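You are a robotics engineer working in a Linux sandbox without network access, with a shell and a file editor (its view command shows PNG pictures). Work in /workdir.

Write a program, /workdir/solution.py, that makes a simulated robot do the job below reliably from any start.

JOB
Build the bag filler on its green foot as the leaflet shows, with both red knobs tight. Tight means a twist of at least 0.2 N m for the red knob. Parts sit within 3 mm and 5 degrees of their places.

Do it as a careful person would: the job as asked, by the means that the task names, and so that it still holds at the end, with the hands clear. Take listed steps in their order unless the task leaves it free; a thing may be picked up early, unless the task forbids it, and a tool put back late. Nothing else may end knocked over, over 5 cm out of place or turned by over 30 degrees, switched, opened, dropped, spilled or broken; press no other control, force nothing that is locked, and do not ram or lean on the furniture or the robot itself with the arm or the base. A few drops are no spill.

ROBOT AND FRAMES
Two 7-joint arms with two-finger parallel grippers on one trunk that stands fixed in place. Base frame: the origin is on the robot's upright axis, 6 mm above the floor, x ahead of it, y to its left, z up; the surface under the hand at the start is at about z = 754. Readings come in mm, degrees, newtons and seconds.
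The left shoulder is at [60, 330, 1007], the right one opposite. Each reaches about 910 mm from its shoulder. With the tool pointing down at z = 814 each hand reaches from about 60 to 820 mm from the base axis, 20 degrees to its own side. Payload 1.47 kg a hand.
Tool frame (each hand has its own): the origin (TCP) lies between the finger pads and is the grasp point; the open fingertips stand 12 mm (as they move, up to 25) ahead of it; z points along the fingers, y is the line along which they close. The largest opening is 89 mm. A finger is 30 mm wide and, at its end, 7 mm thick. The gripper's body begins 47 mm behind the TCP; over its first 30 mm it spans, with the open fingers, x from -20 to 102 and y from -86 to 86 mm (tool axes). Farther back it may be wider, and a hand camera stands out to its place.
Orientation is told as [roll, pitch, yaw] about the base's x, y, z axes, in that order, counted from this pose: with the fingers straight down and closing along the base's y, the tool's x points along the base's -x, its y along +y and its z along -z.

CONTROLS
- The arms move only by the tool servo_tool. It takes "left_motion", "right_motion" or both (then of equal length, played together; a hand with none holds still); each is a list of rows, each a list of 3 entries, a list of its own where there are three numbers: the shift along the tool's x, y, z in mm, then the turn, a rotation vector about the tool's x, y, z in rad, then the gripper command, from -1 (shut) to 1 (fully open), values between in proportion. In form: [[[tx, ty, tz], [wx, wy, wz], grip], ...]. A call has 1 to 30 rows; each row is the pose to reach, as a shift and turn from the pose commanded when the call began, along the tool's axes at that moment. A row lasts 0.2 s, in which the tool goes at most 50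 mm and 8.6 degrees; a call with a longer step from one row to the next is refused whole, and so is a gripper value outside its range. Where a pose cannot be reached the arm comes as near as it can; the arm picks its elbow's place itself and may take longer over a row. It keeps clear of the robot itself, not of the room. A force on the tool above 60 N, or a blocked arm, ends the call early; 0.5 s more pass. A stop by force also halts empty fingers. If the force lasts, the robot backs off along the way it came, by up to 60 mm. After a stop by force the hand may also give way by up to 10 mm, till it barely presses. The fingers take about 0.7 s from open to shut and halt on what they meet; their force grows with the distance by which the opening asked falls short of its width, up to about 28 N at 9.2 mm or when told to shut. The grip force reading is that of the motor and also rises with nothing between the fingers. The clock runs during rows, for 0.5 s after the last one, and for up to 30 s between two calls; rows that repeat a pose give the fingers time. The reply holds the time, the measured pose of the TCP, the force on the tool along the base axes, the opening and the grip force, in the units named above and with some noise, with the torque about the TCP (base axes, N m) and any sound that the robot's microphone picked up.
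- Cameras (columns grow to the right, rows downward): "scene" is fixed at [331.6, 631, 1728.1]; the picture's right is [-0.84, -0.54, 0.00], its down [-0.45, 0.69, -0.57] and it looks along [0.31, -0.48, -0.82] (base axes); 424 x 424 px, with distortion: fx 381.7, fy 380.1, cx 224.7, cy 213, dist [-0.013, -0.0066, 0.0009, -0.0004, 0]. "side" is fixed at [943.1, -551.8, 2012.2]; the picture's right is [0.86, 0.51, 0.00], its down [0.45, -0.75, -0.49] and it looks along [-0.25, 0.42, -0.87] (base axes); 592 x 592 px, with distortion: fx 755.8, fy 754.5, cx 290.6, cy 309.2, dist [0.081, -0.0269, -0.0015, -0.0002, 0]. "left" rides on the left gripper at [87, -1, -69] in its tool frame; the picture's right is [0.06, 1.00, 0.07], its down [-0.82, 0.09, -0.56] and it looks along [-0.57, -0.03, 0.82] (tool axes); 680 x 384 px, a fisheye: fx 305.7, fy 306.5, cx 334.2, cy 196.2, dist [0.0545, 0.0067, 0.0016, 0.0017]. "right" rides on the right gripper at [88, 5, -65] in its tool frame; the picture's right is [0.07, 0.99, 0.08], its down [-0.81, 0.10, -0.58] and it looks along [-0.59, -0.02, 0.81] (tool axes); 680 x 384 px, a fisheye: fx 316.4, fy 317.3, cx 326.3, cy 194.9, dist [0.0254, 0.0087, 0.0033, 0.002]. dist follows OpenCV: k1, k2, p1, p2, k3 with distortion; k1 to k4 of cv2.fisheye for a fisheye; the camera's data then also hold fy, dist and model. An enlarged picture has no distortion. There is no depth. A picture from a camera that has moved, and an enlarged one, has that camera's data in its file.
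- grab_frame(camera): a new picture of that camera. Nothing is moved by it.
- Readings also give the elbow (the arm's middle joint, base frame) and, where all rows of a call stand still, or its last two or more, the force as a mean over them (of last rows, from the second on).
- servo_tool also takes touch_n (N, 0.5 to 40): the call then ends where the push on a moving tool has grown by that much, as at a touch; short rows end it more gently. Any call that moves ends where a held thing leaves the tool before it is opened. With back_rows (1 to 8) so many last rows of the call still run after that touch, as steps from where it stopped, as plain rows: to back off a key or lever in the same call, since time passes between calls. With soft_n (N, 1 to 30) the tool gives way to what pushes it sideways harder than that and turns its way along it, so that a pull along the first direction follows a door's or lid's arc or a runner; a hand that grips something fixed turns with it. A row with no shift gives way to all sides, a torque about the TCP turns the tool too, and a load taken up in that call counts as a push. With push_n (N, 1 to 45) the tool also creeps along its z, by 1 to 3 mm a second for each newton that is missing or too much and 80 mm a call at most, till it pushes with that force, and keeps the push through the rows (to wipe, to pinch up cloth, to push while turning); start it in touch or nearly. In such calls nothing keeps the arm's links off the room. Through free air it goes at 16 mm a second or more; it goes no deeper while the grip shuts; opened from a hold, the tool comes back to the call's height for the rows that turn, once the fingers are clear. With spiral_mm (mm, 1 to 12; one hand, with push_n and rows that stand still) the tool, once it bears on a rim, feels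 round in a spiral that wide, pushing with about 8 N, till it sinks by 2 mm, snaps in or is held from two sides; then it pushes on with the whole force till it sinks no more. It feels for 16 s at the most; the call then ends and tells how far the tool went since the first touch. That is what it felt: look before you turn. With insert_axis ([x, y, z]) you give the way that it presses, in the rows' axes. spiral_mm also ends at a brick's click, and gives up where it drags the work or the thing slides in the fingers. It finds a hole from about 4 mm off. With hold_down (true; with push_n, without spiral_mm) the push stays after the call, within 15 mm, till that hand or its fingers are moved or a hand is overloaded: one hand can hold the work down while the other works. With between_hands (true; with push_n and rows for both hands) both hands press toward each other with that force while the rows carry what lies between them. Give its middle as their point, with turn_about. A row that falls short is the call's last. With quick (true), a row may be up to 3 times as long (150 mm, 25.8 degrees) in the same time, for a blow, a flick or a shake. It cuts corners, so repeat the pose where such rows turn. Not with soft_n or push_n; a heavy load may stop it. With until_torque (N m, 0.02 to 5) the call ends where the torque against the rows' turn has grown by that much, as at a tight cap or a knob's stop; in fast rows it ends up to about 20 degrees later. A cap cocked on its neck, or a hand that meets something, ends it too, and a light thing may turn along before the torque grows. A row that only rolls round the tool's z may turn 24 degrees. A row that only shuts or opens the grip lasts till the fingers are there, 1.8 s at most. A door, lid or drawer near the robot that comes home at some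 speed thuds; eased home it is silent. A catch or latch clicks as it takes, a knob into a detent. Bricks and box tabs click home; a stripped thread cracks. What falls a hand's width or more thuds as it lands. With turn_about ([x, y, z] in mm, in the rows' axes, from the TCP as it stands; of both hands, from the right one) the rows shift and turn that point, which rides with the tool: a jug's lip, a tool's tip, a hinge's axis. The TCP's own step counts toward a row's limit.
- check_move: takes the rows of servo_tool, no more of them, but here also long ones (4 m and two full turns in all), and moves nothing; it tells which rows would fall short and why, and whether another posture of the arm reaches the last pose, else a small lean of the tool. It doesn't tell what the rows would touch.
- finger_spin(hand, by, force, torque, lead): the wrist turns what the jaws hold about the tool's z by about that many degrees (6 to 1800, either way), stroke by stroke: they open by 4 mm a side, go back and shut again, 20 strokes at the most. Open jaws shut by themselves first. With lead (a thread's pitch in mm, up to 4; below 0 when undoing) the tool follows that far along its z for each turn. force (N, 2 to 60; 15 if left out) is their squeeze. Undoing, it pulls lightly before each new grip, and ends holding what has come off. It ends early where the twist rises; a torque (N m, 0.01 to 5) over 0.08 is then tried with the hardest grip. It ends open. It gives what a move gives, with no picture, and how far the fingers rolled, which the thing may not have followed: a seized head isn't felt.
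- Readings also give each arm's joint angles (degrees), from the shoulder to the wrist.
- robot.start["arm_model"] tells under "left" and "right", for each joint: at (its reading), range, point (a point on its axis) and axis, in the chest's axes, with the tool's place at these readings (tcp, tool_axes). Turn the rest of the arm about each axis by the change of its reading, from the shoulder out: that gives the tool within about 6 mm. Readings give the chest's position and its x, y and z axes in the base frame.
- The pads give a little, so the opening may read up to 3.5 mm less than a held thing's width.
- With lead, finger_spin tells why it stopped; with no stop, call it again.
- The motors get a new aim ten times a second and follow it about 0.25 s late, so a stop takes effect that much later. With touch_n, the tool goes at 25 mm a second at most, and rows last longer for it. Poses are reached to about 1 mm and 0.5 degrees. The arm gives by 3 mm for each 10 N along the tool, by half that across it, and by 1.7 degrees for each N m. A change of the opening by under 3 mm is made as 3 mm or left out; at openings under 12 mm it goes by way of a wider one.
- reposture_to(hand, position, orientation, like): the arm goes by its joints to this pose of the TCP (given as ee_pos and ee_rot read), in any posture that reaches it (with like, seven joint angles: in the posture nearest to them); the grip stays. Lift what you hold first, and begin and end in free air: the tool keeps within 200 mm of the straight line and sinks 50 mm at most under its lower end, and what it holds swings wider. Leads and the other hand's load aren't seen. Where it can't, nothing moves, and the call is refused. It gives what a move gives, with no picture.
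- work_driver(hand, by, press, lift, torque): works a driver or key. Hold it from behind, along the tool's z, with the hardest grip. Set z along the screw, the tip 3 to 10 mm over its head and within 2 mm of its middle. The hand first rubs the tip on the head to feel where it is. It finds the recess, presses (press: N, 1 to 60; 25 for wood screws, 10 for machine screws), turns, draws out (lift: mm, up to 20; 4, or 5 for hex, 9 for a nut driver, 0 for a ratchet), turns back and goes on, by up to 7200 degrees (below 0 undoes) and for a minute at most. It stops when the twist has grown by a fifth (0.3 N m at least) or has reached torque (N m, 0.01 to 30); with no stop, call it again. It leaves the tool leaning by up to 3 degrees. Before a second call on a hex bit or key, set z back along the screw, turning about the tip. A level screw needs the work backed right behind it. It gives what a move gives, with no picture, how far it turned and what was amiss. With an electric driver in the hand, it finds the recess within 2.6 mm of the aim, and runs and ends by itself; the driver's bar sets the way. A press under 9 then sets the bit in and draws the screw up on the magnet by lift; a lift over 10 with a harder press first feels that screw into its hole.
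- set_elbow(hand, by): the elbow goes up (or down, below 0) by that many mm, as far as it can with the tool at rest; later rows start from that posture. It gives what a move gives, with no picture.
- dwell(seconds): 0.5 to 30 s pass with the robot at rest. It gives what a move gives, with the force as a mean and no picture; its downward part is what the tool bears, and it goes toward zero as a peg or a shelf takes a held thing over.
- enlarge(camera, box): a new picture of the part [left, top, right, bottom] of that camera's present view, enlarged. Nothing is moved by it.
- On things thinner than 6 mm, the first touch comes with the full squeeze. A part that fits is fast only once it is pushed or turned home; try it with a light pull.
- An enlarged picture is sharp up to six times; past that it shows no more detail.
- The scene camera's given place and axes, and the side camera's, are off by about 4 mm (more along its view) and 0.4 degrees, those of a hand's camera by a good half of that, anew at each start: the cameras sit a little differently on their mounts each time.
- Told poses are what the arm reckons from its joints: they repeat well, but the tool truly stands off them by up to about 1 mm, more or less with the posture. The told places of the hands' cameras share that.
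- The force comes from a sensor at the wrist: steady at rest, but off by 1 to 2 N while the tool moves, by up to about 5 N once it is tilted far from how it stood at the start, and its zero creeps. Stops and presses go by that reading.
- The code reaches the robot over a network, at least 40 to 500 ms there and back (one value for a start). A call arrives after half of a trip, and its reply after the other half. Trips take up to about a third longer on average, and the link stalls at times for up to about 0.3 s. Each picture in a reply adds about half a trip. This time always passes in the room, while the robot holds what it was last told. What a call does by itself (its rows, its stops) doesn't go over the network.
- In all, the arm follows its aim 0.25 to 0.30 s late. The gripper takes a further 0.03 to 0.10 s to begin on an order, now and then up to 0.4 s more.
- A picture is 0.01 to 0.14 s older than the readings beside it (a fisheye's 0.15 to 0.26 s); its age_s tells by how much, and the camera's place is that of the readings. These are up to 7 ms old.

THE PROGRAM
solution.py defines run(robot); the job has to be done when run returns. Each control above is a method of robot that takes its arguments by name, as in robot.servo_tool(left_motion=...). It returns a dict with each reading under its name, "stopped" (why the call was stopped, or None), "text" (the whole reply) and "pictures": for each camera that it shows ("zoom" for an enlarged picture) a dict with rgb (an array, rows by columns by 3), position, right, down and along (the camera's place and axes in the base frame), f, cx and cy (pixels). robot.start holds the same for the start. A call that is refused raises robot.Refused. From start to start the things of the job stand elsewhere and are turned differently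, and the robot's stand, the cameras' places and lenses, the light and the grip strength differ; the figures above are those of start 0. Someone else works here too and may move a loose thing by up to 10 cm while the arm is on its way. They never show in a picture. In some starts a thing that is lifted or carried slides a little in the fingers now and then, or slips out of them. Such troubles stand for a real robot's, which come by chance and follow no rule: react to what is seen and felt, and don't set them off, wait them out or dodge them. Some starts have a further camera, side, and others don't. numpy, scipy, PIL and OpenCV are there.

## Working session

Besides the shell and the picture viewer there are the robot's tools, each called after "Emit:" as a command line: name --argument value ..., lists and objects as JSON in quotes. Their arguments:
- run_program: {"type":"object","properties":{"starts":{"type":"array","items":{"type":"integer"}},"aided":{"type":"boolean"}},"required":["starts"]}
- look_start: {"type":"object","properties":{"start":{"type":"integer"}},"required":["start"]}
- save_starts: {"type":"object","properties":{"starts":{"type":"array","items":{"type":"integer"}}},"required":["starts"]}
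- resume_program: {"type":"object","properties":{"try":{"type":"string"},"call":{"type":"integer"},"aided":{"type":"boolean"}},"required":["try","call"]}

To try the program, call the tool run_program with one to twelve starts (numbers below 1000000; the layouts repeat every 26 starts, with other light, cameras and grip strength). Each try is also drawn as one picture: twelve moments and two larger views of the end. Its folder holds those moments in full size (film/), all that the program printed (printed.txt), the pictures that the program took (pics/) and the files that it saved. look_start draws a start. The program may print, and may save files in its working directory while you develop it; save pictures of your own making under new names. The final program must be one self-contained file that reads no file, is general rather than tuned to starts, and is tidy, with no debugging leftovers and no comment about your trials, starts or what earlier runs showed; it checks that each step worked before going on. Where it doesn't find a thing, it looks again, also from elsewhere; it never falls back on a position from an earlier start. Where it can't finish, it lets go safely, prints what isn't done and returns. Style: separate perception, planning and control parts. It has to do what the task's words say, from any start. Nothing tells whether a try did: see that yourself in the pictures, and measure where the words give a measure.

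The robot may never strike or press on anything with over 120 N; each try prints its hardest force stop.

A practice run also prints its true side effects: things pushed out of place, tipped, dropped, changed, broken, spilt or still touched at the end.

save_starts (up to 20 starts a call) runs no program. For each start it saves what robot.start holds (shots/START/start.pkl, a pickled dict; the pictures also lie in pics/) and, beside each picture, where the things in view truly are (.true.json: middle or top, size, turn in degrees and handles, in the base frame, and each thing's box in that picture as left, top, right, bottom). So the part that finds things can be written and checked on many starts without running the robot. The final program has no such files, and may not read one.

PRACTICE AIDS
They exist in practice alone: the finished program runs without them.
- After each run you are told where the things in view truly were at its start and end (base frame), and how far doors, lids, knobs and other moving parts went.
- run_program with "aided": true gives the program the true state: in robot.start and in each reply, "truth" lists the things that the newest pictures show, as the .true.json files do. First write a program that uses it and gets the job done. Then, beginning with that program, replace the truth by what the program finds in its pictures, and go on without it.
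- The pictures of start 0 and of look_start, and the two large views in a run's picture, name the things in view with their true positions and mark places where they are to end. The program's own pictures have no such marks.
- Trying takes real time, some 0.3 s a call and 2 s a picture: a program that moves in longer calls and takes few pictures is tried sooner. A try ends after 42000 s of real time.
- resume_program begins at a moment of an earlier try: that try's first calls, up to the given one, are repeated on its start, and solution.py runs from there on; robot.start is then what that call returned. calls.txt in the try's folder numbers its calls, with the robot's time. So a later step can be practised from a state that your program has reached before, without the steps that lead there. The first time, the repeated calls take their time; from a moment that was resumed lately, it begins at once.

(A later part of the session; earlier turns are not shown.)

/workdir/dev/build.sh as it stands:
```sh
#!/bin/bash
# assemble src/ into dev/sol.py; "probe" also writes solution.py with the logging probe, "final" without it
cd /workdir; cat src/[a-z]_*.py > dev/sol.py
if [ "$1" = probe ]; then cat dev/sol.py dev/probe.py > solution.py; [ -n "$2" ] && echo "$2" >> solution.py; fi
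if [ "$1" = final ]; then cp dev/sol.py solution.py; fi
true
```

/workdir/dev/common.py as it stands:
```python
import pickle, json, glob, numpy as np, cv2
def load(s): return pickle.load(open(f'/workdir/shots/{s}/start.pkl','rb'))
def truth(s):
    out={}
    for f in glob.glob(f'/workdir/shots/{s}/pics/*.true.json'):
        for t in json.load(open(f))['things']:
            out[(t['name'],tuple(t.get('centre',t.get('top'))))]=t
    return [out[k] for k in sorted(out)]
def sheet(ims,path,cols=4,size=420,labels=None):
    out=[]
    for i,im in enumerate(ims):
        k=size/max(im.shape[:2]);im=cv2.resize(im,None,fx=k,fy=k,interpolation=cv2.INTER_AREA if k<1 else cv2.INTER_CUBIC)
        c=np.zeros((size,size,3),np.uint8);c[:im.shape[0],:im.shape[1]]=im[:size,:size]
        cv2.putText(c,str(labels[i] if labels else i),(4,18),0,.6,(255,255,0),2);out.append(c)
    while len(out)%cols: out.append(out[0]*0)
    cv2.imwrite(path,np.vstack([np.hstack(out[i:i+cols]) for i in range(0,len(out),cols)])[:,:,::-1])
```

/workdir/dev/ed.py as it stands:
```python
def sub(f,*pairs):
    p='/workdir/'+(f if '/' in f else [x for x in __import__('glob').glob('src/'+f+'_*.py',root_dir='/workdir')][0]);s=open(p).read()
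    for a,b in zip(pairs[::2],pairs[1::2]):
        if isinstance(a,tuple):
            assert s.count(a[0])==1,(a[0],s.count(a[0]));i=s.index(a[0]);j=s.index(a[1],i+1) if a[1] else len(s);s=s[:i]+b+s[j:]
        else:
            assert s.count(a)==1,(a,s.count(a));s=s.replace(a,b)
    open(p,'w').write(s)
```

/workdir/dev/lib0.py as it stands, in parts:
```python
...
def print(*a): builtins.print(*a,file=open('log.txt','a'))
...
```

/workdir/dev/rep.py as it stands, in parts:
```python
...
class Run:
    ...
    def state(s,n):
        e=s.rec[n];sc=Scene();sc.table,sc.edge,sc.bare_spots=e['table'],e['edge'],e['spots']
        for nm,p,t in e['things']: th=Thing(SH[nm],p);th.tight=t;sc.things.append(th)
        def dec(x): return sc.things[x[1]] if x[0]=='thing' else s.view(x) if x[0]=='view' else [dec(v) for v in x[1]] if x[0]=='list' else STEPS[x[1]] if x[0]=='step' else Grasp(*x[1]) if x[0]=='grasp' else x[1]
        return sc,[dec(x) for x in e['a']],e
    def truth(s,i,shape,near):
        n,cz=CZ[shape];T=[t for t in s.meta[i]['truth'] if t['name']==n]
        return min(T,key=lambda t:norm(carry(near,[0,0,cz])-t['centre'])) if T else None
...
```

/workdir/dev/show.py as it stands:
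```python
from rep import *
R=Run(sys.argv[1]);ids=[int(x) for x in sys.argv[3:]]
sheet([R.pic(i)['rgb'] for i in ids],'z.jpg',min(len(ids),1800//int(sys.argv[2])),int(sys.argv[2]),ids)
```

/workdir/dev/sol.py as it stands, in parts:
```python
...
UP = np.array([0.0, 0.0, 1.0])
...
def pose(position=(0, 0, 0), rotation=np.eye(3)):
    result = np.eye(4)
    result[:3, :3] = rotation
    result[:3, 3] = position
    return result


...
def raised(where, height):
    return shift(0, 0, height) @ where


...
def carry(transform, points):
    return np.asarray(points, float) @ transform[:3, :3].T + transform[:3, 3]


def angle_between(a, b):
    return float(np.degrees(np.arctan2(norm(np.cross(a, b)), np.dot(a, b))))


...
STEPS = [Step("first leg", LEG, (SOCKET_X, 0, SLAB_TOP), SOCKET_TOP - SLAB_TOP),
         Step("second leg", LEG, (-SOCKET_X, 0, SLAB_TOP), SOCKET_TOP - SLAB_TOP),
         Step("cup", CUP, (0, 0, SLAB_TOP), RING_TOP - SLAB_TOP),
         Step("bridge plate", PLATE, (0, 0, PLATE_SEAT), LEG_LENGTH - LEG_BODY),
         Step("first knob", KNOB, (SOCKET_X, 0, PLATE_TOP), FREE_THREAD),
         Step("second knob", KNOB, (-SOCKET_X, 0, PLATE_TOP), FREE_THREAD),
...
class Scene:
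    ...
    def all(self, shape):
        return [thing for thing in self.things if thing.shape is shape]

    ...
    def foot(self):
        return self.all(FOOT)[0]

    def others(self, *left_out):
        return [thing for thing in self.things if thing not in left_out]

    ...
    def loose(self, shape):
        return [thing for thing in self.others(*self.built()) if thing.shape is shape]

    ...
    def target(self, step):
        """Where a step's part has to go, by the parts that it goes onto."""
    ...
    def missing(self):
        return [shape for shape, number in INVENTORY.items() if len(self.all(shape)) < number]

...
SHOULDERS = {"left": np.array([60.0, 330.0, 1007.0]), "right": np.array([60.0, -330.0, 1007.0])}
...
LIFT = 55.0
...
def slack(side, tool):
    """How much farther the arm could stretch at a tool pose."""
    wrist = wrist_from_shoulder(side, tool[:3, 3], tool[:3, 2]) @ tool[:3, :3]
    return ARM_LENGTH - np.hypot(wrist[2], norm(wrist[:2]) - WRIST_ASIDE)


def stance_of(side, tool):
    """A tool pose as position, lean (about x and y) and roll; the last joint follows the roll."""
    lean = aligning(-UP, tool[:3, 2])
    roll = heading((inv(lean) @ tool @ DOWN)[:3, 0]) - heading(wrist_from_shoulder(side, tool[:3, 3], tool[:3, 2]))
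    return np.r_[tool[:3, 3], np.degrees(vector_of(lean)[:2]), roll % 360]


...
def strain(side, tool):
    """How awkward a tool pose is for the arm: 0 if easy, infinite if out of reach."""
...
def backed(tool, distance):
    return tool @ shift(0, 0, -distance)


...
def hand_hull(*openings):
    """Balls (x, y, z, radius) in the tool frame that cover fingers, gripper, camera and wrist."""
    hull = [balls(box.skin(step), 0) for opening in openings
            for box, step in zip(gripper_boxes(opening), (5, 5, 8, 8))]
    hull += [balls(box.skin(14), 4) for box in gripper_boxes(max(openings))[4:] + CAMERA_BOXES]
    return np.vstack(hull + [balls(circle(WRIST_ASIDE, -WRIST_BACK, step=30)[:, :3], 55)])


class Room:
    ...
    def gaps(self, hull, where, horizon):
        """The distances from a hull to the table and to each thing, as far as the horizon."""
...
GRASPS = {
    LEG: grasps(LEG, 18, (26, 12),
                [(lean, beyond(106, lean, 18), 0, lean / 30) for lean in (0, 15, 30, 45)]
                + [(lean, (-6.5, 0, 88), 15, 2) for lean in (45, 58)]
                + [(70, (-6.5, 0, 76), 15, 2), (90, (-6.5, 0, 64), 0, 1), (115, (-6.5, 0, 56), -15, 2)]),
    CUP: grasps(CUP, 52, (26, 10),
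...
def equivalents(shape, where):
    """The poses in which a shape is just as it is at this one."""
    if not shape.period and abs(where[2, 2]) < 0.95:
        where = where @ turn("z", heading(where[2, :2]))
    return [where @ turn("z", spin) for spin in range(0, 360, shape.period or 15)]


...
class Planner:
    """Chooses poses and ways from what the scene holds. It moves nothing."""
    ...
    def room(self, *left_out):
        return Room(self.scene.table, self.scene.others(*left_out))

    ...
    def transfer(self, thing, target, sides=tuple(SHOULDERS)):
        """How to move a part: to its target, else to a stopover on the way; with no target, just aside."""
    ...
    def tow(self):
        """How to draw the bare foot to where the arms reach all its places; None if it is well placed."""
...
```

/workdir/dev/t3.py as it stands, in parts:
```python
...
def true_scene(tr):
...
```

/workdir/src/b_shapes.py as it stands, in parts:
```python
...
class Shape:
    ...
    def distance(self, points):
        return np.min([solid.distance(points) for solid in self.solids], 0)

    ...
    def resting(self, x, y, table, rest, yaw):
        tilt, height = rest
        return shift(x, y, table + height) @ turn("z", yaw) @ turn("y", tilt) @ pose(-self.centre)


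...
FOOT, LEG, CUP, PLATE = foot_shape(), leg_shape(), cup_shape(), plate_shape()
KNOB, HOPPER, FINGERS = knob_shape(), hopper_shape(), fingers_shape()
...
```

```bash
cd /workdir && cat dev/lg dev/rep.py dev/t3.py; cat dev/probe.py
```

```text
#!/bin/bash
# lg RUN [from [to]] : steps; with V=1 also the motions
awk -v a=${2:-0} -v b=${3:-99999} '{if($2~/^#/){n=substr($2,2)+0}; if(n>=a&&n<=b)print}' /workdir/runs/$1*/log.txt | ( [ -n "$V" ] && cat || grep -v '    \. ' ) | grep -v '^ *$' | sed -e 's/  */ /g' -e 's/\[ /[/g' -e 's/servo_ //' -e "s/'//g" -e 's/, / /g' | cut -c1-${W:-170}
from data import *
SH={s.name:s for s in (FOOT,LEG,CUP,PLATE,KNOB,HOPPER,BLOCK,BOARD,FITTINGS)}
CZ={v[0]:(k,v[1]) for k,v in NAMES.items()}
class Run:
    def __init__(s,name):
        s.d=glob.glob('/workdir/runs/'+name+'*')[0] if '_' not in name else '/workdir/runs/'+name
        s.rec,s.meta=pickle.load(open(s.d+'/rec.pkl','rb'))
        s.files=sorted([f for f in glob.glob(s.d+'/pics/*.png') if not os.path.basename(f).startswith('000_')],key=lambda f:int(os.path.basename(f).split('_')[0]))
    def pic(s,i): return dict(s.meta[i],rgb=cv2.imread(s.files[i])[:,:,::-1].copy())
    def view(s,e):
        if isinstance(e,int): e=s.meta[e]['view']
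        v=View(s.pic(e[1]),e[5],gripper_boxes(e[4]-2.5),e[3]);v.camera=e[2];v.id=e[1];v.tool=e[5];v.opening=e[4];return v
    def state(s,n):
        e=s.rec[n];sc=Scene();sc.table,sc.edge,sc.bare_spots=e['table'],e['edge'],e['spots']
        for nm,p,t in e['things']: th=Thing(SH[nm],p);th.tight=t;sc.things.append(th)
        def dec(x): return sc.things[x[1]] if x[0]=='thing' else s.view(x) if x[0]=='view' else [dec(v) for v in x[1]] if x[0]=='list' else STEPS[x[1]] if x[0]=='step' else Grasp(*x[1]) if x[0]=='grasp' else x[1]
        return sc,[dec(x) for x in e['a']],e
    def truth(s,i,shape,near):
        n,cz=CZ[shape];T=[t for t in s.meta[i]['truth'] if t['name']==n]
        return min(T,key=lambda t:norm(carry(near,[0,0,cz])-t['centre'])) if T else None
    def err(s,i,shape,p):
        t=s.truth(i,shape,p);return carry(p,[0,0,CZ[shape][1]])-t['centre'] if t else None
    def survey_args(s,n):
        sc,a,e=s.state(n);last=max(v.id for v in a[0]);zs=[]
        for i in range(last+1,len(s.meta)):
            w=s.meta[i].get('view')
            if not w or s.meta[i].get('model')=='fisheye' or abs(w[5][2,3]-OVERVIEW_HEIGHT)>4: break
            zs.append(i)
        s.used=[]
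        @functools.lru_cache(maxsize=8)
        def enl(area):
            c=np.r_[np.add(area[:2],area[2:])/2,sc.table+60]
            def off(i):
                m=s.meta[i];l=carry(inv(m['view'][2]),c);return angle_between(l,[(340-m['cx'])/m['f'],(340-m['cy'])/m['f'],1])
            i=min(zs[::2],key=lambda i:off(i)+off(i+1));s.used.append(i);return [s.view(i),s.view(i+1)]
        return sc,a[0],enl
from data import *
from multiprocessing import Pool
def true_scene(tr):
    S=Scene();S.table=[t for t in tr if 'foot' in t['name']][0]['foot_top_z'][0]
    for t in tr:
        if t['name'] in NAMES:
            sh,cz=NAMES[t['name']]
            if any(norm(carry(o.pose,[0,0,cz])-t['centre'])<8 for o in S.all(sh)): continue
            T=pose(t['centre'])@turn('z',t['yaw'])@turn('y',t['tilt'] if t['tilt']>20 else 0)@shift(0,0,-cz);S.things.append(Thing(sh,T))
            if sh is BOARD: S.things.append(Thing(FITTINGS,T))
    S.edge=pose(S.foot.pose[:3,3]-[335,0,0]);S.bare_spots=[s for s in np.array(patches(range(380,700,30),range(-450,451,30),(S.table,))) if carry(inv(S.edge),s)[0]>90]
    return S
def job(s):
    S=true_scene(truth(s));P=Planner(S);t0=time.time();out=f'{s}:'
    if S.missing(): return out+' missing '+str([m.name for m in S.missing()])
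    for _ in range(3):
        w=P.tow()
        if not w: break
        S.foot.pose=w.tools[-1]@inv(w.tools[0])@S.foot.pose;out+=f' tow {w.side[0]}{5*len(w.tools)}/{w.cost:.0f}'
    out+=f' foot {S.foot.centre[:2].round()} {wrapped(heading(S.foot.pose[:3,0]),180):.0f}'
    for st in STEPS:
        for _ in range(3):
            pl=[(P.transfer(t,S.target(st)),t) for t in S.loose(st.shape)];p,t=min(pl,key=lambda e:e[0].cost if e[0] else 1e9)
            if not p: out+=f' {st.shape.name} NONE';t.pose=S.target(st);break
            out+=f' | {st.shape.name} {p.side[0]} {angle_between(-UP,p.grasp.tool[:3,2]):.0f} c{p.cost:.0f}'+('' if p.stopover is None else ' RELAY')
            t.pose=S.target(st) if p.stopover is None else p.stopover
            if p.stopover is None: break
    return out+f' {time.time()-t0:.0f}s'
if __name__=='__main__':
    for o in Pool(2).imap(job,range(26)): print(o,flush=True)


# ---- development probe ----
import pickle as _pickle, traceback as _tb, time as _time
np.set_printoptions(suppress=True,precision=1,linewidth=200)
_run=run
_S=dict(t=0,pic=-1,truth=None,call=0,rec=[],pics={})
_NAMES={'foot':('green filler foot',18.5),'leg':('square leg',70.75),'cup':('white bag cup',49.5),'plate':('green bridge plate',5),'hopper':('orange hopper',48.5),'knob':('red knob',10.5),'leg block':('leg block',10),'hopper board':('hopper board',23)}
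def _log(*a):
    with open('log.txt','a') as f: print(f"{_S['t']:.0f}s #{_S['call']}",*a,file=f)
def _err(thing,views=None):
    if thing.shape.name not in _NAMES: return ''
    n,cz=_NAMES[thing.shape.name];c=carry(thing.pose,[0,0,cz]);T=[t for t in _S['truth'] or [] if t['name']==n]
    s=f'{thing.shape.name}@{c} tilt {angle_between(UP,thing.pose[:3,2]):.1f}'
    if T: t=min(T,key=lambda t:norm(c-t['centre']));s+=f" err {c-t['centre']} ({t['tilt']})"
    return s
class _Robot:
    def __init__(s,r): s.r=r;s.start=r.start;s.Refused=r.Refused
    def __getattr__(s,name):
        def f(**k):
            _S['call']+=1
            try: r=getattr(s.r,name)(**k)
            except Exception as e: _log('  !!',name,repr(e)[:300]);raise
            _S['t']=r.get('t',_S['t'])
            if r.get('pictures'):
                _S['pic']+=1;p=list(r['pictures'].values())[0];p['id']=_S['pic'];_S['truth']=r.get('truth');_S['pics'][p['id']]=dict({a:b for a,b in p.items() if a!='rgb'},truth=[t for t in r.get('truth') or [] if t['name'] in [v[0] for v in _NAMES.values()]])
            elif 'left_ee_pos' in r:
                h=k.get('hand') or ('left' if 'left_motion' in k else 'right');rows=k.get(h+'_motion',[])
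                ex={a:b for a,b in r.items() if a not in('text','truth','pictures','chest position','chest axes','t') and not a.startswith(('left_','right_','stopped')) and 'allow a turn' not in a}
                _log('    .',name[:6],h[0],len(rows),{a:b for a,b in k.items() if 'motion' not in a} or '',r[h+'_ee_pos'],r[h+'_ee_rot'],'F',r[h+'_contact_force'],r[h+'_wrist_torque'],'w',r[h+'_gripper_width'],'J',np.array(r[h+'_joint angles'][4:]).round(),(r['stopped'] or '')[:150],ex or '')
            return r
        return f
def _wrap(cls,name,snap=False):
    g=getattr(cls,name)
    def f(self,*a,**k):
        t0=_time.process_time()
        if snap:
            def enc(x):
                if isinstance(x,Thing): return ('thing',self.things.index(x))
                if isinstance(x,View): return ('view',x.picture['id'],x.camera,x.white,x.opening,x.tool)
                if isinstance(x,list) and x and isinstance(x[0],View): return ('list',[enc(v) for v in x])
                if isinstance(x,Step): return ('step',STEPS.index(x))
                if isinstance(x,Grasp): return ('grasp',tuple(x))
                return ('raw',None if callable(x) else x)
            e=dict(f=name,t=_S['t'],table=self.table,edge=self.edge,spots=self.bare_spots,things=[(t.shape.name,t.pose,t.tight) for t in self.things],a=[enc(x) for x in a],k=k);_S['rec'].append(e);n=len(_S['rec'])-1
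        else: _log('>',name,*[x.side if isinstance(x,Hand) else x.shape.name if isinstance(x,(Thing,Step)) else f'cost {x.cost:.1f} lean {angle_between(-UP,x.grasp.tool[:3,2]):.0f} at {x.grasp.tool[:3,3]} open {x.grasp.opening} relay {x.stopover is not None}' if isinstance(x,Transfer) else '' for x in a])
        th=None if not snap else a[0] if isinstance(a[0],Thing) else self.foot if name in('refit_built','refit_foot') else self.part_at(a[0]) if name=='refit_mounted' else None
        before=th and th.pose
        r=g(self,*a,**k)
        if snap:
            e['after']=[(t.shape.name,t.pose,t.tight) for t in self.things]
            _log(f'  ={name}[{n}] pic{_S["pic"]}',None if r is None else f'{rating(FOOT,self.foot.pose,[v.moved(r) for v in a[0]],self.screens(self.foot)):.2f} cam {r[:3,3]} {10*np.degrees(vector_of(r))}' if name=='refit_foot' else round(float(r),2),f'{_time.process_time()-t0:.0f}s',*([_err(th),'moved %.1f %.1f'%misfit(th.shape,before,th.pose)] if th else ['\n        '+_err(t) for t in self.things]))
        elif name in('lower','twist'): _log('  %s %.2f'%(name,r))
        return r
    setattr(cls,name,f)
def run(robot):
    for n in('refit','refit_held','refit_built','refit_foot','survey','pin_down','refit_mounted'): _wrap(Scene,n,True)
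    for n in('survey','inspect','locate','tow_foot','pick','lower','lay_down','aim','insert','start_thread','tighten','twist'): _wrap(Builder,n)
    v=Hand.view
    def view(self,*a): r=v(self,*a);r.opening=self.opening;r.white=self.white;_S['pics'][r.picture['id']]['view']=('view',r.picture['id'],r.camera,r.white,r.opening,self.tool);return r
    Hand.view=view
    i=Trouble.__init__
    def init(self,m): _log('TROUBLE',m);i(self,m)
    Trouble.__init__=init
    try: _run(_Robot(robot))
    except Exception: print(_tb.format_exc()[-600:]);_log(_tb.format_exc())
    _log('END');_pickle.dump((_S['rec'],_S['pics']),open('rec.pkl','wb'))
```

```bash
cd /workdir && for s in 13 5 16 24 8 4; do echo == $s; grep -i "twist" runs/014_start$s/log.txt | cut -c1-200; done
```

```text
== 13
565s #225     . finger l 0 {'hand': 'left', 'by': 1800, 'lead': 1.25, 'torque': 0.12} [609.7, -23.1, 930.4] [0.0, 0.2, 103.8] F [-0.1, 1.2, -0.3] [-0.17, -0.04, 0.0] w 44.8 J [-11.  74. -38.] the twis
565s #225 > twist left 
582s #237   twist 0.37
766s #274     . finger l 0 {'hand': 'left', 'by': 1800, 'lead': 1.25, 'torque': 0.12} [469.7, 54.2, 929.0] [0.3, 0.6, 99.8] F [1.1, 1.0, -0.1] [-0.13, 0.15, -0.02] w 45.6 J [ -2.  58. -45.] the twist 
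766s #274 > twist left 
782s #286   twist 0.42
== 5
512s #203     . finger r 0 {'hand': 'right', 'by': 1800, 'lead': 1.25, 'torque': 0.12} [516.9, -144.4, 928.8] [-1.2, -0.4, 170.3] F [-0.1, 0.0, 0.3] [-0.01, -0.02, -0.01] w 44.9 J [-34.  66.  56.] the
512s #203 > twist right 
522s #211   twist 0.35
706s #248     . finger r 0 {'hand': 'right', 'by': 1800, 'lead': 1.25, 'torque': 0.12} [359.7, -103.9, 928.6] [-0.6, 0.6, 170.1] F [-0.5, -0.2, 0.1] [0.03, -0.08, -0.01] w 44.9 J [ 5. 55. 43.] the twi
706s #248 > twist right 
723s #261   twist 0.40
== 16
505s #201     . finger r 0 {'hand': 'right', 'by': 1800, 'lead': 1.25, 'torque': 0.12} [526.3, -130.9, 933.8] [0.8, 0.8, 170.8] F [0.4, 0.4, 0.9] [-0.06, 0.04, 0.01] w 45.2 J [ 3. 59. 30.] the twist a
505s #201 > twist right 
519s #212   twist 0.34
701s #250     . finger r 0 {'hand': 'right', 'by': 1800, 'lead': 1.25, 'torque': 0.12} [366.7, -136.1, 933.1] [-0.1, -0.6, 173.6] F [0.2, 0.1, 1.0] [-0.02, 0.0, 0.0] w 45.6 J [14. 59. 27.] the twist a
701s #250 > twist right 
716s #262   twist 0.49
== 24
573s #204     . finger l 0 {'hand': 'left', 'by': 1800, 'lead': 1.25, 'torque': 0.12} [649.4, 111.6, 937.7] [1.8, -0.4, 138.2] F [-0.7, 0.2, -0.5] [-0.03, -0.09, -0.01] w 45.1 J [ -5.  73. -19.] the t
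573s #204 > twist left 
587s #213   twist 0.34
784s #251     . finger l 0 {'hand': 'left', 'by': 1800, 'lead': 1.25, 'torque': 0.12} [511.0, 30.8, 936.6] [-0.5, 0.2, 98.8] F [-0.7, 0.2, -1.0] [-0.03, -0.1, -0.01] w 45.6 J [ -7.  61. -43.] the twis
784s #251 > twist left 
801s #262   twist 0.40
== 8
763s #321     . finger l 0 {'hand': 'left', 'by': 1800, 'lead': 1.25, 'torque': 0.12} [645.5, 106.3, 935.2] [-0.1, 0.5, 99.4] F [-0.2, 0.2, 0.0] [-0.04, -0.05, 0.01] w 45.4 J [ -8.  70. -55.] the twis
763s #321 > twist left 
779s #333   twist 0.35
961s #370     . finger l 0 {'hand': 'left', 'by': 1800, 'lead': 1.25, 'torque': 0.12} [489.8, 68.2, 931.0] [-0.2, 0.2, 95.6] F [-0.2, 0.2, 0.1] [-0.05, -0.05, 0.01] w 45.4 J [ -3.  58. -51.] the twist
961s #370 > twist left 
977s #382   twist 0.40
== 4
541s #198     . finger l 0 {'hand': 'left', 'by': 1800, 'lead': 1.25, 'torque': 0.12} [640.2, 13.8, 936.9] [0.7, 0.7, 94.1] F [-0.6, -0.7, 0.3] [0.09, -0.1, -0.01] w 44.8 J [-10.  77. -53.] the twist 
541s #198 > twist left 
551s #205   twist 0.34
735s #242     . finger l 0 {'hand': 'left', 'by': 1800, 'lead': 1.25, 'torque': 0.12} [489.6, -43.8, 938.9] [-0.3, 0.3, 99.8] F [-0.9, -1.0, 0.2] [0.13, -0.15, 0.01] w 45.6 J [-10.  64. -33.] the twis
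735s #242 > twist left 
749s #252   twist 0.45
```

```bash
cd /workdir && V=1 W=150 dev/lg 014_start4 180 208; V=1 W=150 dev/lg 014_start13 0 60 | grep -A22 "tow_foot" | tail -20
```

```text
398s #180 . l 13 {touch_n: 12} [580.3 175.6 865.1] [-0.1 -0.1 129.0] F [-0.3 -0.8 -0.3] [0.11 -0.05 -0.01] w 29.6 J [-11. 52. -27.] 
398s #181 =refit_held[50] pic54 1.05 0s knob@[580.3 175.6 846. ] tilt 0.3 err [0.3 0.6 -0. ] (0) moved 0.3 0.2
398s #181 > start_thread left knob
398s #181 > aim left knob
405s #182 . l 30 [639.4 10.7 964.1] [-0.3 -0.2 -108.2] F [-0.5 -0.6 -0.2] [0.09 -0.08 0.0] w 29.6 J [-6. 82. 103.] 
405s #183 =refit_held[51] pic55 0.95 0s knob@[639.2 10.2 945.6] tilt 0.1 err [0.2 1.2 0.6] (0) moved 0.8 0.2
405s #183 =refit_built[52] pic55 0.7 0s foot@[564.5 -16.9 778.3] tilt 0.0 err [-0.5 0.1 -0.7] (0) moved 0.4 0.1
407s #184 . l 3 [639.4 10.8 964.0] [-0.3 -0.2 -108.2] F [-0.5 -0.6 -0.2] [0.09 -0.07 0.0] w 29.6 J [-6. 82. 103.] 
407s #184 > lower left 
408s #185 . l 4 {touch_n: 4} [640.4 11.5 952.8] [-0.3 -0.2 -108.2] F [-0.6 -0.8 -0.1] [0.1 -0.09 -0.01] w 29.6 J [-6. 80. 103.] 
410s #186 . l 3 {touch_n: 4} [639.5 11.3 947.7] [-0.3 -0.2 -108.2] F [-0.4 -0.6 0.1] [0.08 -0.05 0.0] w 29.6 J [-6. 79. 103.] 
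411s #187 . l 2 {touch_n: 4} [640.4 11.5 945.3] [-0.3 -0.2 -108.2] F [-0.5 -0.7 -0.1] [0.1 -0.07 -0.01] w 29.6 J [-6. 78. 103.] 
413s #188 . l 7 {touch_n: 3.5} [639.8 11.7 943.0] [-0.3 -0.2 -108.2] F [-0.3 -0.6 0.4] [0.1 -0.08 0.0] w 29.6 J [-6. 78. 103.] stopped in row 7 (left 
413s #188 lower 1.34
418s #189 . l 18 {until_torque: 0.2} [639.8 10.6 942.6] [-0.3 -0.1 115.7] F [-0.2 -0.6 3.0] [0.07 -0.04 0.02] w 29.6 J [-21. 79. -26.] 
421s #190 . l 13 {until_torque: 0.2} [638.8 11.1 942.5] [-0.3 -0.2 11.5] F [0.2 -0.6 3.1] [0.09 -0.08 0.01] w 29.6 J [-33. 82. -125.] 
423s #191 . l 5 [638.6 11.3 942.9] [-0.3 -0.1 11.8] F [-0.4 -0.5 -2.8] [0.09 -0.09 -0.01] w 29.6 J [-33. 82. -125.] 
424s #192 . l 3 [638.7 11.1 943.1] [-0.3 -0.1 11.8] F [-0.6 -0.5 -2.6] [0.08 -0.08 -0.01] w 29.6 J [-33. 82. -125.] 
425s #193 . l 2 [638.8 11.0 944.5] [-0.3 -0.1 11.8] F [-0.5 -0.7 -2.7] [0.1 -0.06 0.0] w 29.6 J [-33. 82. -125.] 
427s #194 . l 2 [639.7 11.1 944.9] [-0.3 -0.1 11.8] F [-0.2 -0.6 -0.1] [0.08 -0.05 0.0] w 43.3 J [-33. 82. -125.] 
427s #194 > tighten left knob
432s #195 . l 21 [639.6 11.1 941.3] [-0.2 -0.2 91.2] F [-0.4 -0.5 -0.1] [0.07 -0.07 0.01] w 43.3 J [-25. 80. -49.] 
433s #196 . l 2 [639.6 11.1 941.2] [-0.2 -0.2 91.1] F [-0.4 -0.6 0.0] [0.08 -0.05 0.01] w 43.3 J [-25. 80. -49.] 
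496s #197 . finger l 0 {hand: left by: 1800 lead: 1.25 torque: 0.12} [640.0 11.6 938.0] [-1.0 0.0 -19.4] F [-0.6 -0.6 0.0] [0.08 -0.08 0.0] w 44.8 J [
541s #198 . finger l 0 {hand: left by: 1800 lead: 1.25 torque: 0.12} [640.2 13.8 936.9] [0.7 0.7 94.1] F [-0.6 -0.7 0.3] [0.09 -0.1 -0.01] w 44.8 J [-
541s #198 > twist left 
543s #199 . l 3 [640.2 13.8 936.9] [0.7 0.7 94.1] F [-0.8 -0.6 0.2] [0.08 -0.12 0.0] w 44.8 J [-10. 77. -53.] 
544s #200 . l 2 [640.0 13.7 937.0] [0.6 0.7 94.0] F [-1.8 -0.8 0.5] [0.09 -0.15 -0.02] w 30.0 J [-10. 77. -53.] 
546s #201 . l 3 [640.3 13.8 937.0] [0.7 0.7 92.9] F [-0.5 -1.0 0.1] [0.05 -0.1 0.17] w 30.0 J [-10. 77. -54.] 
547s #202 . l 3 [640.3 13.8 937.0] [0.7 0.7 91.8] F [-0.8 -0.8 0.2] [0.08 -0.15 0.25] w 30.0 J [-11. 77. -55.] 
548s #203 . l 3 [640.4 13.8 937.0] [0.7 0.7 90.2] F [-0.7 -0.7 0.2] [0.09 -0.14 0.27] w 30.0 J [-11. 77. -56.] 
550s #204 . l 3 [640.5 13.8 937.0] [0.7 0.7 88.9] F [-1.1 -0.6 0.3] [0.1 -0.14 0.34] w 30.0 J [-11. 77. -58.] 
551s #205 . l 2 [640.5 13.8 937.0] [0.7 0.7 88.4] F [-0.9 -0.6 0.2] [0.08 -0.14 -0.01] w 42.6 J [-11. 77. -58.] 
551s #205 twist 0.34
553s #206 . l 5 [640.4 14.2 976.3] [0.7 0.7 88.4] F [-0.9 -0.6 0.2] [0.07 -0.14 -0.01] w 42.6 J [-11. 84. -58.] 
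553s #206 > inspect left
555s #207 . l 2 [640.4 14.2 976.4] [0.7 0.7 88.4] F [-0.9 -0.6 0.0] [0.07 -0.14 -0.01] w 88.9 J [-11. 84. -58.] 
558s #208 . l 6 [564.1 -16.5 1034.5] [-0.1 0.1 75.4] F [-0.9 -0.7 0.3] [0.09 -0.14 -0.01] w 88.9 J [-11. 85. -64.] 
75s #34 . l 2 [565.4 199.4 1089.6] [-0.3 37.8 179.5] F [0.0 0.1 -0.1] [-0.01 0.01 0.0] w 88.8 J [-28. 34. 36.] 
80s #35 . l 20 [557.9 5.0 940.3] [0.0 -0.1 -143.3] F [0.0 0.3 -0.2] [-0.05 -0.01 0.0] w 88.8 J [4. 67. 67.] 
85s #37 . l 22 [556.7 4.4 940.6] [-0.4 0.0 76.8] F [-0.2 0.0 0.0] [0.0 -0.02 0.01] w 88.8 J [-5. 67. -67.] 
85s #38 =refit_foot[3] pic23 0.82 cam [0.3 0.1 0. ] [0. 2.4 -0. ] 0s foot@[557.1 5. 770.7] tilt 0.0 err [0.1 0. -0.3] (0) moved 0.3 0.1
88s #39 . l 2 [556.7 4.5 940.5] [-0.4 0.0 76.9] F [0.2 0.0 0.3] [0.0 0.03 0.0] w 52.0 J [-5. 67. -66.] 
90s #40 . l 8 [486.8 44.2 838.0] [0.2 0.0 60.9] F [0.2 0.2 -0.2] [-0.03 0.03 0.0] w 52.0 J [-6. 46. -81.] 
93s #42 . l 8 {touch_n: 5} [487.8 44.6 806.9] [0.2 0.0 60.9] F [0.3 0.4 0.2] [-0.06 0.06 0.01] w 52.0 J [-8. 42. -80.] 
94s #43 . l 3 {touch_n: 5} [486.6 44.0 796.8] [0.2 0.0 60.9] F [-0.2 0.2 -0.2] [-0.04 -0.04 0.0] w 52.0 J [-8. 40. -80.] 
96s #44 . l 2 {touch_n: 5} [488.1 44.5 793.8] [0.1 0.0 60.9] F [0.0 0.0 -0.2] [-0.01 -0.01 0.0] w 52.0 J [-8. 40. -80.] 
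97s #45 . l 2 [487.6 44.8 793.6] [0.3 0.0 60.7] F [-0.6 -0.3 0.1] [0.07 -0.39 0.05] w 32.0 J [-8. 40. -80.] 
99s #46 . l 6 {touch_n: 25} [469.9 54.4 793.7] [0.1 0.0 60.8] F [-7.8 6.1 6.7] [-0.01 0.69 -0.11] w 32.0 J [-8. 38. -80.] stopped in row 6 (left hand)
101s #47 . l 2 [470.0 54.5 793.7] [0.2 0.0 60.8] F [0.0 0.3 0.0] [-0.05 0.0 0.01] w 52.0 J [-8. 38. -80.] 
103s #48 . l 5 [473.1 53.1 837.1] [0.2 0.0 60.8] F [0.0 0.3 -0.3] [-0.05 -0.01 0.0] w 52.0 J [-6. 45. -81.] 
103s #48 TROUBLE the foot did not slide freely
103s #48 > survey
109s #49 . l 27 [564.6 199.9 1089.9] [0.1 38.0 179.9] F [0.0 0.2 0.2] [-0.02 0.03 -0.01] w 52.0 J [-13. 31. 26.] 
110s #50 . l 2 [564.5 199.6 1090.1] [0.0 38.0 179.8] F [-0.2 0.2 0.0] [-0.04 0.0 -0.01] w 14.1 J [-13. 31. 25.] 
114s #51 . r 16 [565.0 -199.4 1090.2] [-0.1 29.7 180.0] F [0.1 0.4 -0.2] [-0.04 0.01 -0.03] w 13.6 J [-14. 44. 25.] 
117s #54 . r 7 [440.0 -220.4 1089.1] [0.1 28.5 -179.8] F [0.2 0.4 -0.5] [-0.04 0.0 -0.03] w 13.6 J [-15. 52. 28.] 
120s #55 . l 7 [439.7 220.0 1089.3] [0.2 36.1 -179.7] F [0.2 0.3 0.1] [-0.04 0.04 -0.01] w 14.1 J [-7. 41. 23.] 
```

```bash
cd /workdir && W=150 dev/lg 014_start8 | grep -B8 -A14 TROUBLE; W=150 dev/lg 014_start24 | grep -m1 -B12 -A3 TROUBLE
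```

```text
 leg@[640.4 262. 834. ] tilt 0.7 err [0.4 -1. 1. ] (0) 
 hopper board@[701.8 -155.3 778. ] tilt 0.0 err [-0.2 -0.3 -1. ] (0) 
 cup@[783.6 -340.2 777.8] tilt 87.5 err [2.6 -4.2 -4.2] (90) 
73s #44 > tow_foot 
88s #45 > inspect left
98s #50 =refit_foot[3] pic27 0.86 cam [0.2 -0.1 -0.1] [1. 0.6 -1.2] 0s foot@[720.7 108.6 773.1] tilt 0.0 err [0.7 0.6 -0.9] (0) moved 1.8 0.1
124s #61 > inspect left
135s #67 =refit_foot[4] pic30 None 0s foot@[575.5 73.3 772.3] tilt 0.0 err [3.5 -16.7 -1.7] (0) moved 0.0 0.0
135s #67 TROUBLE the foot is not where it was seen
135s #67 > survey
171s #90 =refit[6] pic42 0.84 1s leg block@[603.1 283.2 764.7] tilt 0.0 err [1.1 -0.8 -1.3] (0) moved 0.2 0.8
171s #90 =refit[7] pic42 0.89 1s hopper board@[702.3 -155.3 778.1] tilt 0.0 err [0.3 -0.3 -0.9] (0) moved 0.0 0.7
171s #90 =survey[5] pic42 None 7s 
 foot@[572.7 90.7 773.1] tilt 0.0 err [0.7 0.7 -0.9] (0) 
 hopper@[739.8 -165.6 811.5] tilt 1.1 err [0.8 0.4 -0.5] (0) 
 plate@[640. -172.4 777.4] tilt 0.2 err [1. -0.4 -1.6] (0) 
 leg block@[603.1 283.2 764.7] tilt 0.0 err [1.1 -0.8 -1.3] (0) 
 knob@[581. 258.7 786. ] tilt 1.0 err [1. 0.7 -0. ] (0) 
 knob@[547.6 320.9 785.2] tilt 3.8 err [1.6 0.9 -0.8] (0) 
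 leg@[610.5 326. 833.2] tilt 0.4 err [0.5 -0. 0.2] (0) 
 leg@[640.4 262.6 832.7] tilt 0.0 err [0.4 -0.4 -0.3] (0) 
 hopper board@[702.3 -155.3 778.1] tilt 0.0 err [0.3 -0.3 -0.9] (0) 
 cup@[784.2 -340.6 776. ] tilt 87.8 err [3.2 -4.6 -6. ] (90) 
801s #262 twist 0.40
808s #264 > inspect right
825s #270 =refit_foot[65] pic68 0.67 cam [0. -0. -0.] [-0.1 0.2 0.1] 0s foot@[580.1 69.6 778.5] tilt 0.0 err [-0.9 -0.4 -1.5] (0) moved 0.8 0.1
825s #270 =refit_mounted[66] pic68 1.0 0s leg@[649.6 109.5 842.9] tilt 0.1 err [-1.4 0.5 -1.1] (0) moved 0.0 0.0
825s #270 =refit_mounted[67] pic68 1.0 0s leg@[510.5 30.1 842.9] tilt 0.1 err [-0.5 -0.9 -1.1] (0) moved 0.0 0.0
825s #270 =refit_mounted[68] pic68 1.0 0s cup@[581.2 69.4 821.6] tilt 0.1 err [-0.8 -0.6 -1.4] (0) moved 0.7 0.5
825s #270 =refit_mounted[69] pic68 1.0 0s plate@[580.2 68.9 902.3] tilt 0.1 err [-0.8 -0.1 -1.7] (0) moved 0.4 0.4
825s #270 =refit_mounted[70] pic68 1.0 0s knob@[650.2 109.3 917.7] tilt 0.2 err [-0.8 0.3 -1.3] (0) moved 0.3 0.3
825s #270 =refit_mounted[71] pic68 1.0 0s knob@[510.9 30.2 918.2] tilt 0.1 err [-0.1 -0.8 -0.8] (0) moved 0.8 17.2
825s #270 > locate right hopper
836s #274 =refit[73] pic70 0.8 0s hopper@[843.6 -21.2 791.4] tilt 70.1 err [-1.4 -0.2 -1.6] (70) moved 2.0 0.3
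836s #274 =pin_down[72] pic70 1.0 0s hopper@[843.6 -21.2 791.4] tilt 70.1 err [-1.4 -0.2 -1.6] (70) moved 2.0 0.3
836s #274 TROUBLE there is no way to take the hopper
836s #274 > survey
855s #286 =refit[75] pic76 0.88 1s leg block@[614.5 289.5 770.2] tilt 0.0 err [-0.5 -0.5 -1.8] (0) moved 0.2 0.3
855s #286 =refit[76] pic76 0.88 1s hopper board@[743.7 -163.3 784.9] tilt 0.0 moved 0.1 0.1
```

```bash
cd /workdir && grep "#46 " runs/014_start13/log.txt | cut -c150-500; cat src/b_shapes.py | sed -n 60,181p
```

```text
ped in row 6 (left hand): the force on the tool changed by as much as was asked; the commanded pose now lies on the row's line, as far along as th 

def slides():
    return [turn("z", way) @ shift(length, 0, 0) @ turn("z", -way) for way in range(0, 360, 90) for length in (10, 20, 30)]


def foot_shape():
    solids = [Box((-104.6, -54.6, 0), (104.6, 54.6, 11.2))]
    edges = [rectangle(104.6, 54.6, z, step=8) for z in (1.2, 11.2)]
    edges += [circle(radius, RING_TOP) for radius in (28.3, 32.0)]
    for x in (-SOCKET_X, SOCKET_X):
        solids.append(Box((x - 15.9, -15.9, 0), (x + 15.9, 15.9, 35.5)))
        edges += [rectangle(half, half, z, x, 3) for half, z in
                  ((15.85, SOCKET_TOP), (10.65, SOCKET_TOP), (9.25, 35.5))]
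        edges.append(uprights(15.85, 15.85, SLAB_TOP, SOCKET_TOP, x))
    return Shape("foot", solids, edges, GREEN, patches((-90, -45, 0, 45, 90), (-42, 42), (10,)),
                 centre=12, period=180, rests=[(0, 12)])


def leg_shape():
    solids = [Box((-9, -9, 0), (9, 9, LEG_BODY)), Cone(3.85, LEG_BODY, 3.85, LEG_LENGTH - 1.5)]
    edges = [rectangle(8.85, 8.85, z, step=2.5) for z in (0.1, LEG_BODY)]
    edges += [uprights(8.85, 8.85, 0, LEG_BODY, step=5), circle(2.6, LEG_LENGTH)]
    return Shape("leg", solids, edges, PALE, patches((0,), (0,), (70, 85, 100, 110, 120)),
                 centre=70, period=90, rests=[(0, 75), (90, 11), (78, 24), (102, 22)],
                 twins=[turn("z", 30), turn("z", 60), flipped(LEG_BODY / 2)])


def cup_shape():
    edges = [circle(25.9, 0.2), circle(25.9, CUP_HEIGHT), circle(23.9, CUP_HEIGHT)]
    return Shape("cup", [Cone(25.95, 0, 25.95, CUP_HEIGHT)], edges, PALE, patches((-12, 12), (-12, 12), (50, 85)),
                 centre=CUP_HEIGHT / 2, period=0, rests=[(0, 54), (90, 27), (180, 52)])


def plate_shape():
    edges = [rectangle(95, 25.95, z, step=6) for z in (0, PLATE_THICKNESS)]
    edges += [circle(18, PLATE_THICKNESS, step=3)]
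    edges += [circle(4.65, PLATE_THICKNESS, x, 1.6) for x in (-SOCKET_X, SOCKET_X)]
    return Shape("plate", [Box((-95, -26, 0), (95, 26, PLATE_THICKNESS))], edges, GREEN,
                 patches((-84, -60, -35, 35, 60, 84), (-15, 15), (9,)),
                 centre=5, period=180, rests=[(0, 21), (0, 6), (15, 30), (-15, 30)])


def knob_shape():
    angles = np.linspace(0, 2 * np.pi, 60, endpoint=False)

    def lobes(at, z):
        radius = 15.35 + 0.7 * np.cos(10 * at)
        return np.stack([radius * np.cos(at), radius * np.sin(at), z + 0 * at], 1)

    edges = [np.hstack([lobes(angles, z), unit(lobes(angles + 0.1, z) - lobes(angles - 0.1, z))])
             for z in (8.9, 19.1)]
    solids = [Cone(9, 0, 9, 8.9), Cone(15, 8.9, 15, 19.1)]
    return Shape("knob", solids, edges + [circle(9, 0)], RED, patches((-7, 0, 7), (-7, 0, 7), (15,)),
                 centre=12, period=36, rests=[(0, 30), (0, 12), (54, 14), (90, 15), (180, 9)],
                 twins=[turn("z", 12), turn("z", 24)])


def hopper_shape():
    solids = [Cone(16.5, 0, 16.5, SPOUT_LENGTH), Cone(24, SPOUT_LENGTH, 24, 38),
              Cone(19, 38, 44.9, 77), Cone(44.9, 77, 44.9, 97)]
    edges = [circle(44.9, 97), circle(42.85, 97), circle(16.5, 0), circle(24, SPOUT_LENGTH), circle(24, 38)]
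    return Shape("hopper", solids, edges, ORANGE, patches((-23, 0, 23), (-23, 0, 23), (84,)),
                 centre=60, period=0, rests=[(0, 68), (70, 36), (180, 39), (35, 60)])


def block_shape():
    edges = [rectangle(64.7, 49.7, z, step=6) for z in (0.5, 19.7)]
    return Shape("leg block", [Box((-64.7, -49.7, 0), (64.7, 49.7, 19.7))], edges, WOOD,
                 patches((-55, -18, 18, 55), (-40, 0, 40), (18,)),
                 centre=10, period=180, rests=[(0, 10)], twins=slides())


def board_shape():
    edges = [rectangle(99.7, 99.7, z, step=8) for z in (0.5, 7.7)]
    return Shape("hopper board", [Box((-99.7, -99.7, 0), (99.7, 99.7, 7.7))], edges, WOOD,
                 patches((-85, -30, 30, 85), (-85, -30, 30, 85), (7,)),
                 centre=4, period=90, rests=[(0, 4)], twins=slides())


def fittings_shape():
    """The hopper's stand and the plate's rails, in the frame of the board that bears them."""
    solids = [Box((-48 - a, 45 - b, 8), (-48 + a, 45 + b, 46)) for a, b in ((27.5, 11), (21, 21), (11, 27.5))]
    solids += [Box((x - 5, -98, 8), (x + 5, -42, 18)) for x in (-50, 50)]
    edges = [circle(radius, 46, -48) + (0, 45, 0, 0, 0, 0) for radius in (19, 27.5)]
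    edges += [rectangle(5, 28, 18, x) + (0, -70, 0, 0, 0, 0) for x in (-50, 50)]
    return Shape("board's fittings", solids, edges, WOOD)


def fingers_shape():
    """The outline of the wide open fingers in the tool frame, with the fingers on its one side."""
    ends = np.array([((15, 51.89, -3), (15, 51.89, 9)), ((15, 51.5, 10.56), (15, 47, 10.56)),
                     ((11, 44.7, 11.37), (-11, 44.7, 11.37)), ((-15.4, 44.7, 5), (-15.4, 44.7, -22))])
    edges = [line(a, b, norm(b - a) / 10) for a, b in [*ends, *ends[:, ::-1] * (1, -1, 1)]]
    return Shape("fingers", [Box((-20, -86, -77), (20, 86, -47))], edges)


FOOT, LEG, CUP, PLATE = foot_shape(), leg_shape(), cup_shape(), plate_shape()
KNOB, HOPPER, FINGERS = knob_shape(), hopper_shape(), fingers_shape()
BLOCK, BOARD, FITTINGS = block_shape(), board_shape(), fittings_shape()
CUP_ENDS = [np.eye(4), flipped(CUP_HEIGHT / 2)]
BLOCK_HOLES = patches((-35, 35), (-25, 25), (6,))  # two of these, by which way round the block lies


def fingertip(opening):
    """How far the fingertips stand ahead of the TCP; the fingers swing on links."""
    return float(np.sqrt(55.0 ** 2 - (opening / 2 - 9) ** 2) - 29.7)


def gripper_boxes(opening):
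    """The room that the gripper takes, in the tool frame: fingers first, then links and body."""
    tip, inner = fingertip(opening), opening / 2
    boxes = []
    for width, thickness, front, back in ((15, 7.5, 0, 44), (16.5, 14, 20, 52)):
        boxes += [Box((-width, side * inner, tip - back), (width, side * (inner + thickness), tip - front))
                  for side in (-1, 1)]
    span = max(inner + 42, 68)
    for outer, front in ((inner + 30, 46), (span, 62)):
        boxes += [Box((-17, side * inner, -60), (17, side * outer, tip - front)) for side in (-1, 1)]
    return boxes + [Box((-20, -span, -100), (20, span, -47)), Box((-30, -55, -110), (30, 55, -70)),
                    Box((-52, -55, -180), (40, 55, -92))]
```

```bash
cd /workdir/dev && cat > h1.py <<'E'
from rep import *
R=Run('014_start24');sc,a,e=R.state(72)
for th,(nm,p,t) in zip(sc.things,e['after']): th.pose=p
P=Planner(sc);h=sc.all(HOPPER)[0];room=P.room(h)
print(h.pose.round(2), sc.table)
for side in SHOULDERS:
  for g in GRASPS[HOPPER]:
    best=[]
    for same in equivalents(HOPPER,h.pose):
        tool=same@g.tool;lean=angle_between(-UP,tool[:3,2])
        if lean<65: best.append((slack(side,tool),lean,strain(side,tool),strain(side,backed(tool,g.approach)),strain(side,raised(tool,LIFT)),room.gaps(hand_hull(g.width,g.opening),tool,14).min(),stance_of(side,tool)[5]))
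    if best and g.opening in (30,63): print(side,g.width,round(angle_between(-UP,g.tool[:3,2])),np.array(max(best)).round(0))
import common
E
python h1.py; python show.py 014_start24 560 69 70
```

```text
[[  0.12  -0.94   0.32 827.83]
 [  0.32   0.35   0.88 -63.96]
 [ -0.94   0.     0.34 774.92]
 [  0.     0.     0.     1.  ]] 760.023502755818
left 4 20 [-101.   61.   inf   inf   inf   14.  208.]
left 4 20 [-101.   61.   inf   inf   inf   14.   28.]
left 4 35 [-46.  57.  inf  inf  inf  14. 218.]
left 4 35 [-46.  57.  inf  inf  inf  14.  38.]
left 4 50 [ -5.  55.  inf   3.  inf   9. 229.]
left 4 50 [-5. 55. inf inf inf  9. 49.]
left 33 70 [ 30.  56.   3.   3.   3. -57.  72.]
left 33 90 [ 31.  62.  inf  inf  inf -58. 270.]
left 33 90 [ 31.  62.  inf  inf  inf -59.  90.]
left 33 110 [-14.  59.  inf   4.  inf -16. 289.]
left 33 110 [-14.  59.  inf   4.  inf -38. 109.]
left 33 128 [-95.  64.  inf  inf  inf -13. 297.]
left 33 128 [-95.  64.  inf  inf  inf -67. 117.]
right 4 20 [-278.   61.   inf   inf   inf   14.  167.]
right 4 20 [-278.   61.   inf   inf   inf   14.  347.]
right 4 35 [-209.   57.   inf   inf   inf   14.  174.]
right 4 35 [-209.   57.   inf   inf   inf   14.  354.]
right 4 50 [-139.   55.   inf   inf   inf    9.  181.]
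right 4 50 [-139.   55.   inf   inf   inf    9.    1.]
right 33 70 [  9.  56.  inf  inf  inf -57.  14.]
right 33 90 [ 59.  62.  inf  inf  inf -58. 208.]
right 33 90 [ 59.  62.  inf  inf  inf -59.  28.]
right 33 110 [ 70.  59.   3.   3.   3. -16. 230.]
right 33 110 [ 70.  59.  inf  inf  inf -38.  50.]
right 33 128 [ 65.  64.  inf  inf  inf -13. 244.]
right 33 128 [ 65.  64.  inf  inf  inf -67.  64.]
```

View /workdir/dev/z.jpg

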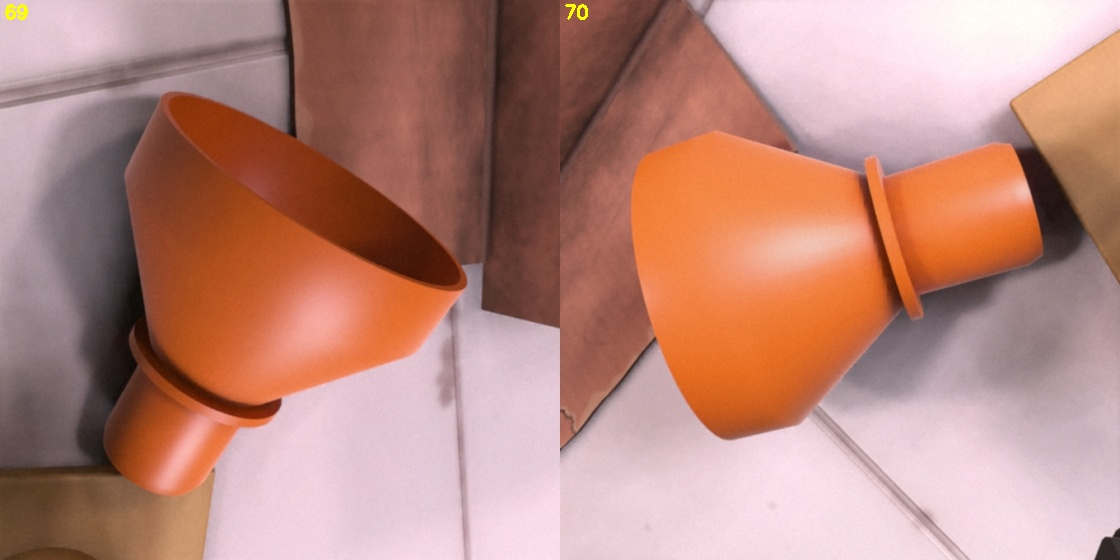

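```bash
cd /workdir/dev && cat > e1.py <<'E'
from ed import sub
sub('e','''                   + [(lean, (15 - 0.3 * lean, 43, 81), -15, 1.5 + lean / 40) for lean in (20, 35, 50)])''',
'''                   + [(lean, (x, 43, z), -15, 1.5 + lean / 40)
                      for lean, x, z in ((20, 9, 81), (35, 4.5, 81), (50, 0, 81), (58, -6, 83), (68, -11, 86))])''')
E
python e1.py; ./build.sh; python h1.py | grep "left 4"; cat > mc.py <<'E'
from t3 import *
import sys
shape={'h':HOPPER,'c':CUP,'l':LEG,'k':KNOB,'p':PLATE}[sys.argv[1]];tilt=float(sys.argv[2]);xr=(float(sys.argv[3]),float(sys.argv[4]));N=int(sys.argv[5])
def one(i):
    rng=np.random.default_rng(i);s=int(rng.integers(26));S=true_scene(truth(s));P=Planner(S)
    if S.missing(): return None
    for _ in range(3):
        w=P.tow()
        if not w: break
        S.foot.pose=w.tools[-1]@inv(w.tools[0])@S.foot.pose
    for st in STEPS:
        t=S.loose(st.shape)[0]
        if st.shape is shape: break
        t.pose=S.target(st)
    while True:
        x,y,yaw=rng.uniform(*xr),rng.uniform(-400,300),rng.uniform(0,360)
        w=shape.resting(x,y,S.table,(tilt,0),yaw);t.pose=raised(w,S.table-carry(w,shape.skin)[:,2].min())
        if all(o.distance(t.skin).min()>3 for o in S.others(t)): break
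    t0=time.time();p=P.transfer(t,S.target(st))
    return (round(x),round(y),round(yaw),None if not p else round(p.cost),p and p.stopover is not None,round(time.time()-t0))
r=[o for o in Pool(2).imap(one,range(N)) if o]
print(len(r),'none',sum(o[3] is None for o in r),'relay',sum(bool(o[4]) for o in r),'maxtime',max(o[5] for o in r));print(sorted(o[:3] for o in r if o[3] is None))
E
time python mc.py h 70 550 880 60
```

```text
left 4 20 [-101.   61.   inf   inf   inf   14.  208.]
left 4 20 [-101.   61.   inf   inf   inf   14.   28.]
left 4 35 [-46.  57.  inf  inf  inf  14. 218.]
left 4 35 [-46.  57.  inf  inf  inf  14.  38.]
left 4 50 [ -5.  55.  inf   3.  inf   9. 229.]
left 4 50 [-5. 55. inf inf inf  9. 49.]
left 4 58 [  6.  55.  inf   2.   4. -20. 236.]
left 4 58 [  6.  55.  inf  inf  inf -18.  56.]
left 4 68 [ 16.  56.   3.   3.   3. -49. 244.]
left 4 68 [ 16.  56.   4.   3.   4. -45.  64.]
37 none 0 relay 13 maxtime 6
[]
real	0m38.060s
user	1m10.478s
sys	0m0.047s
```

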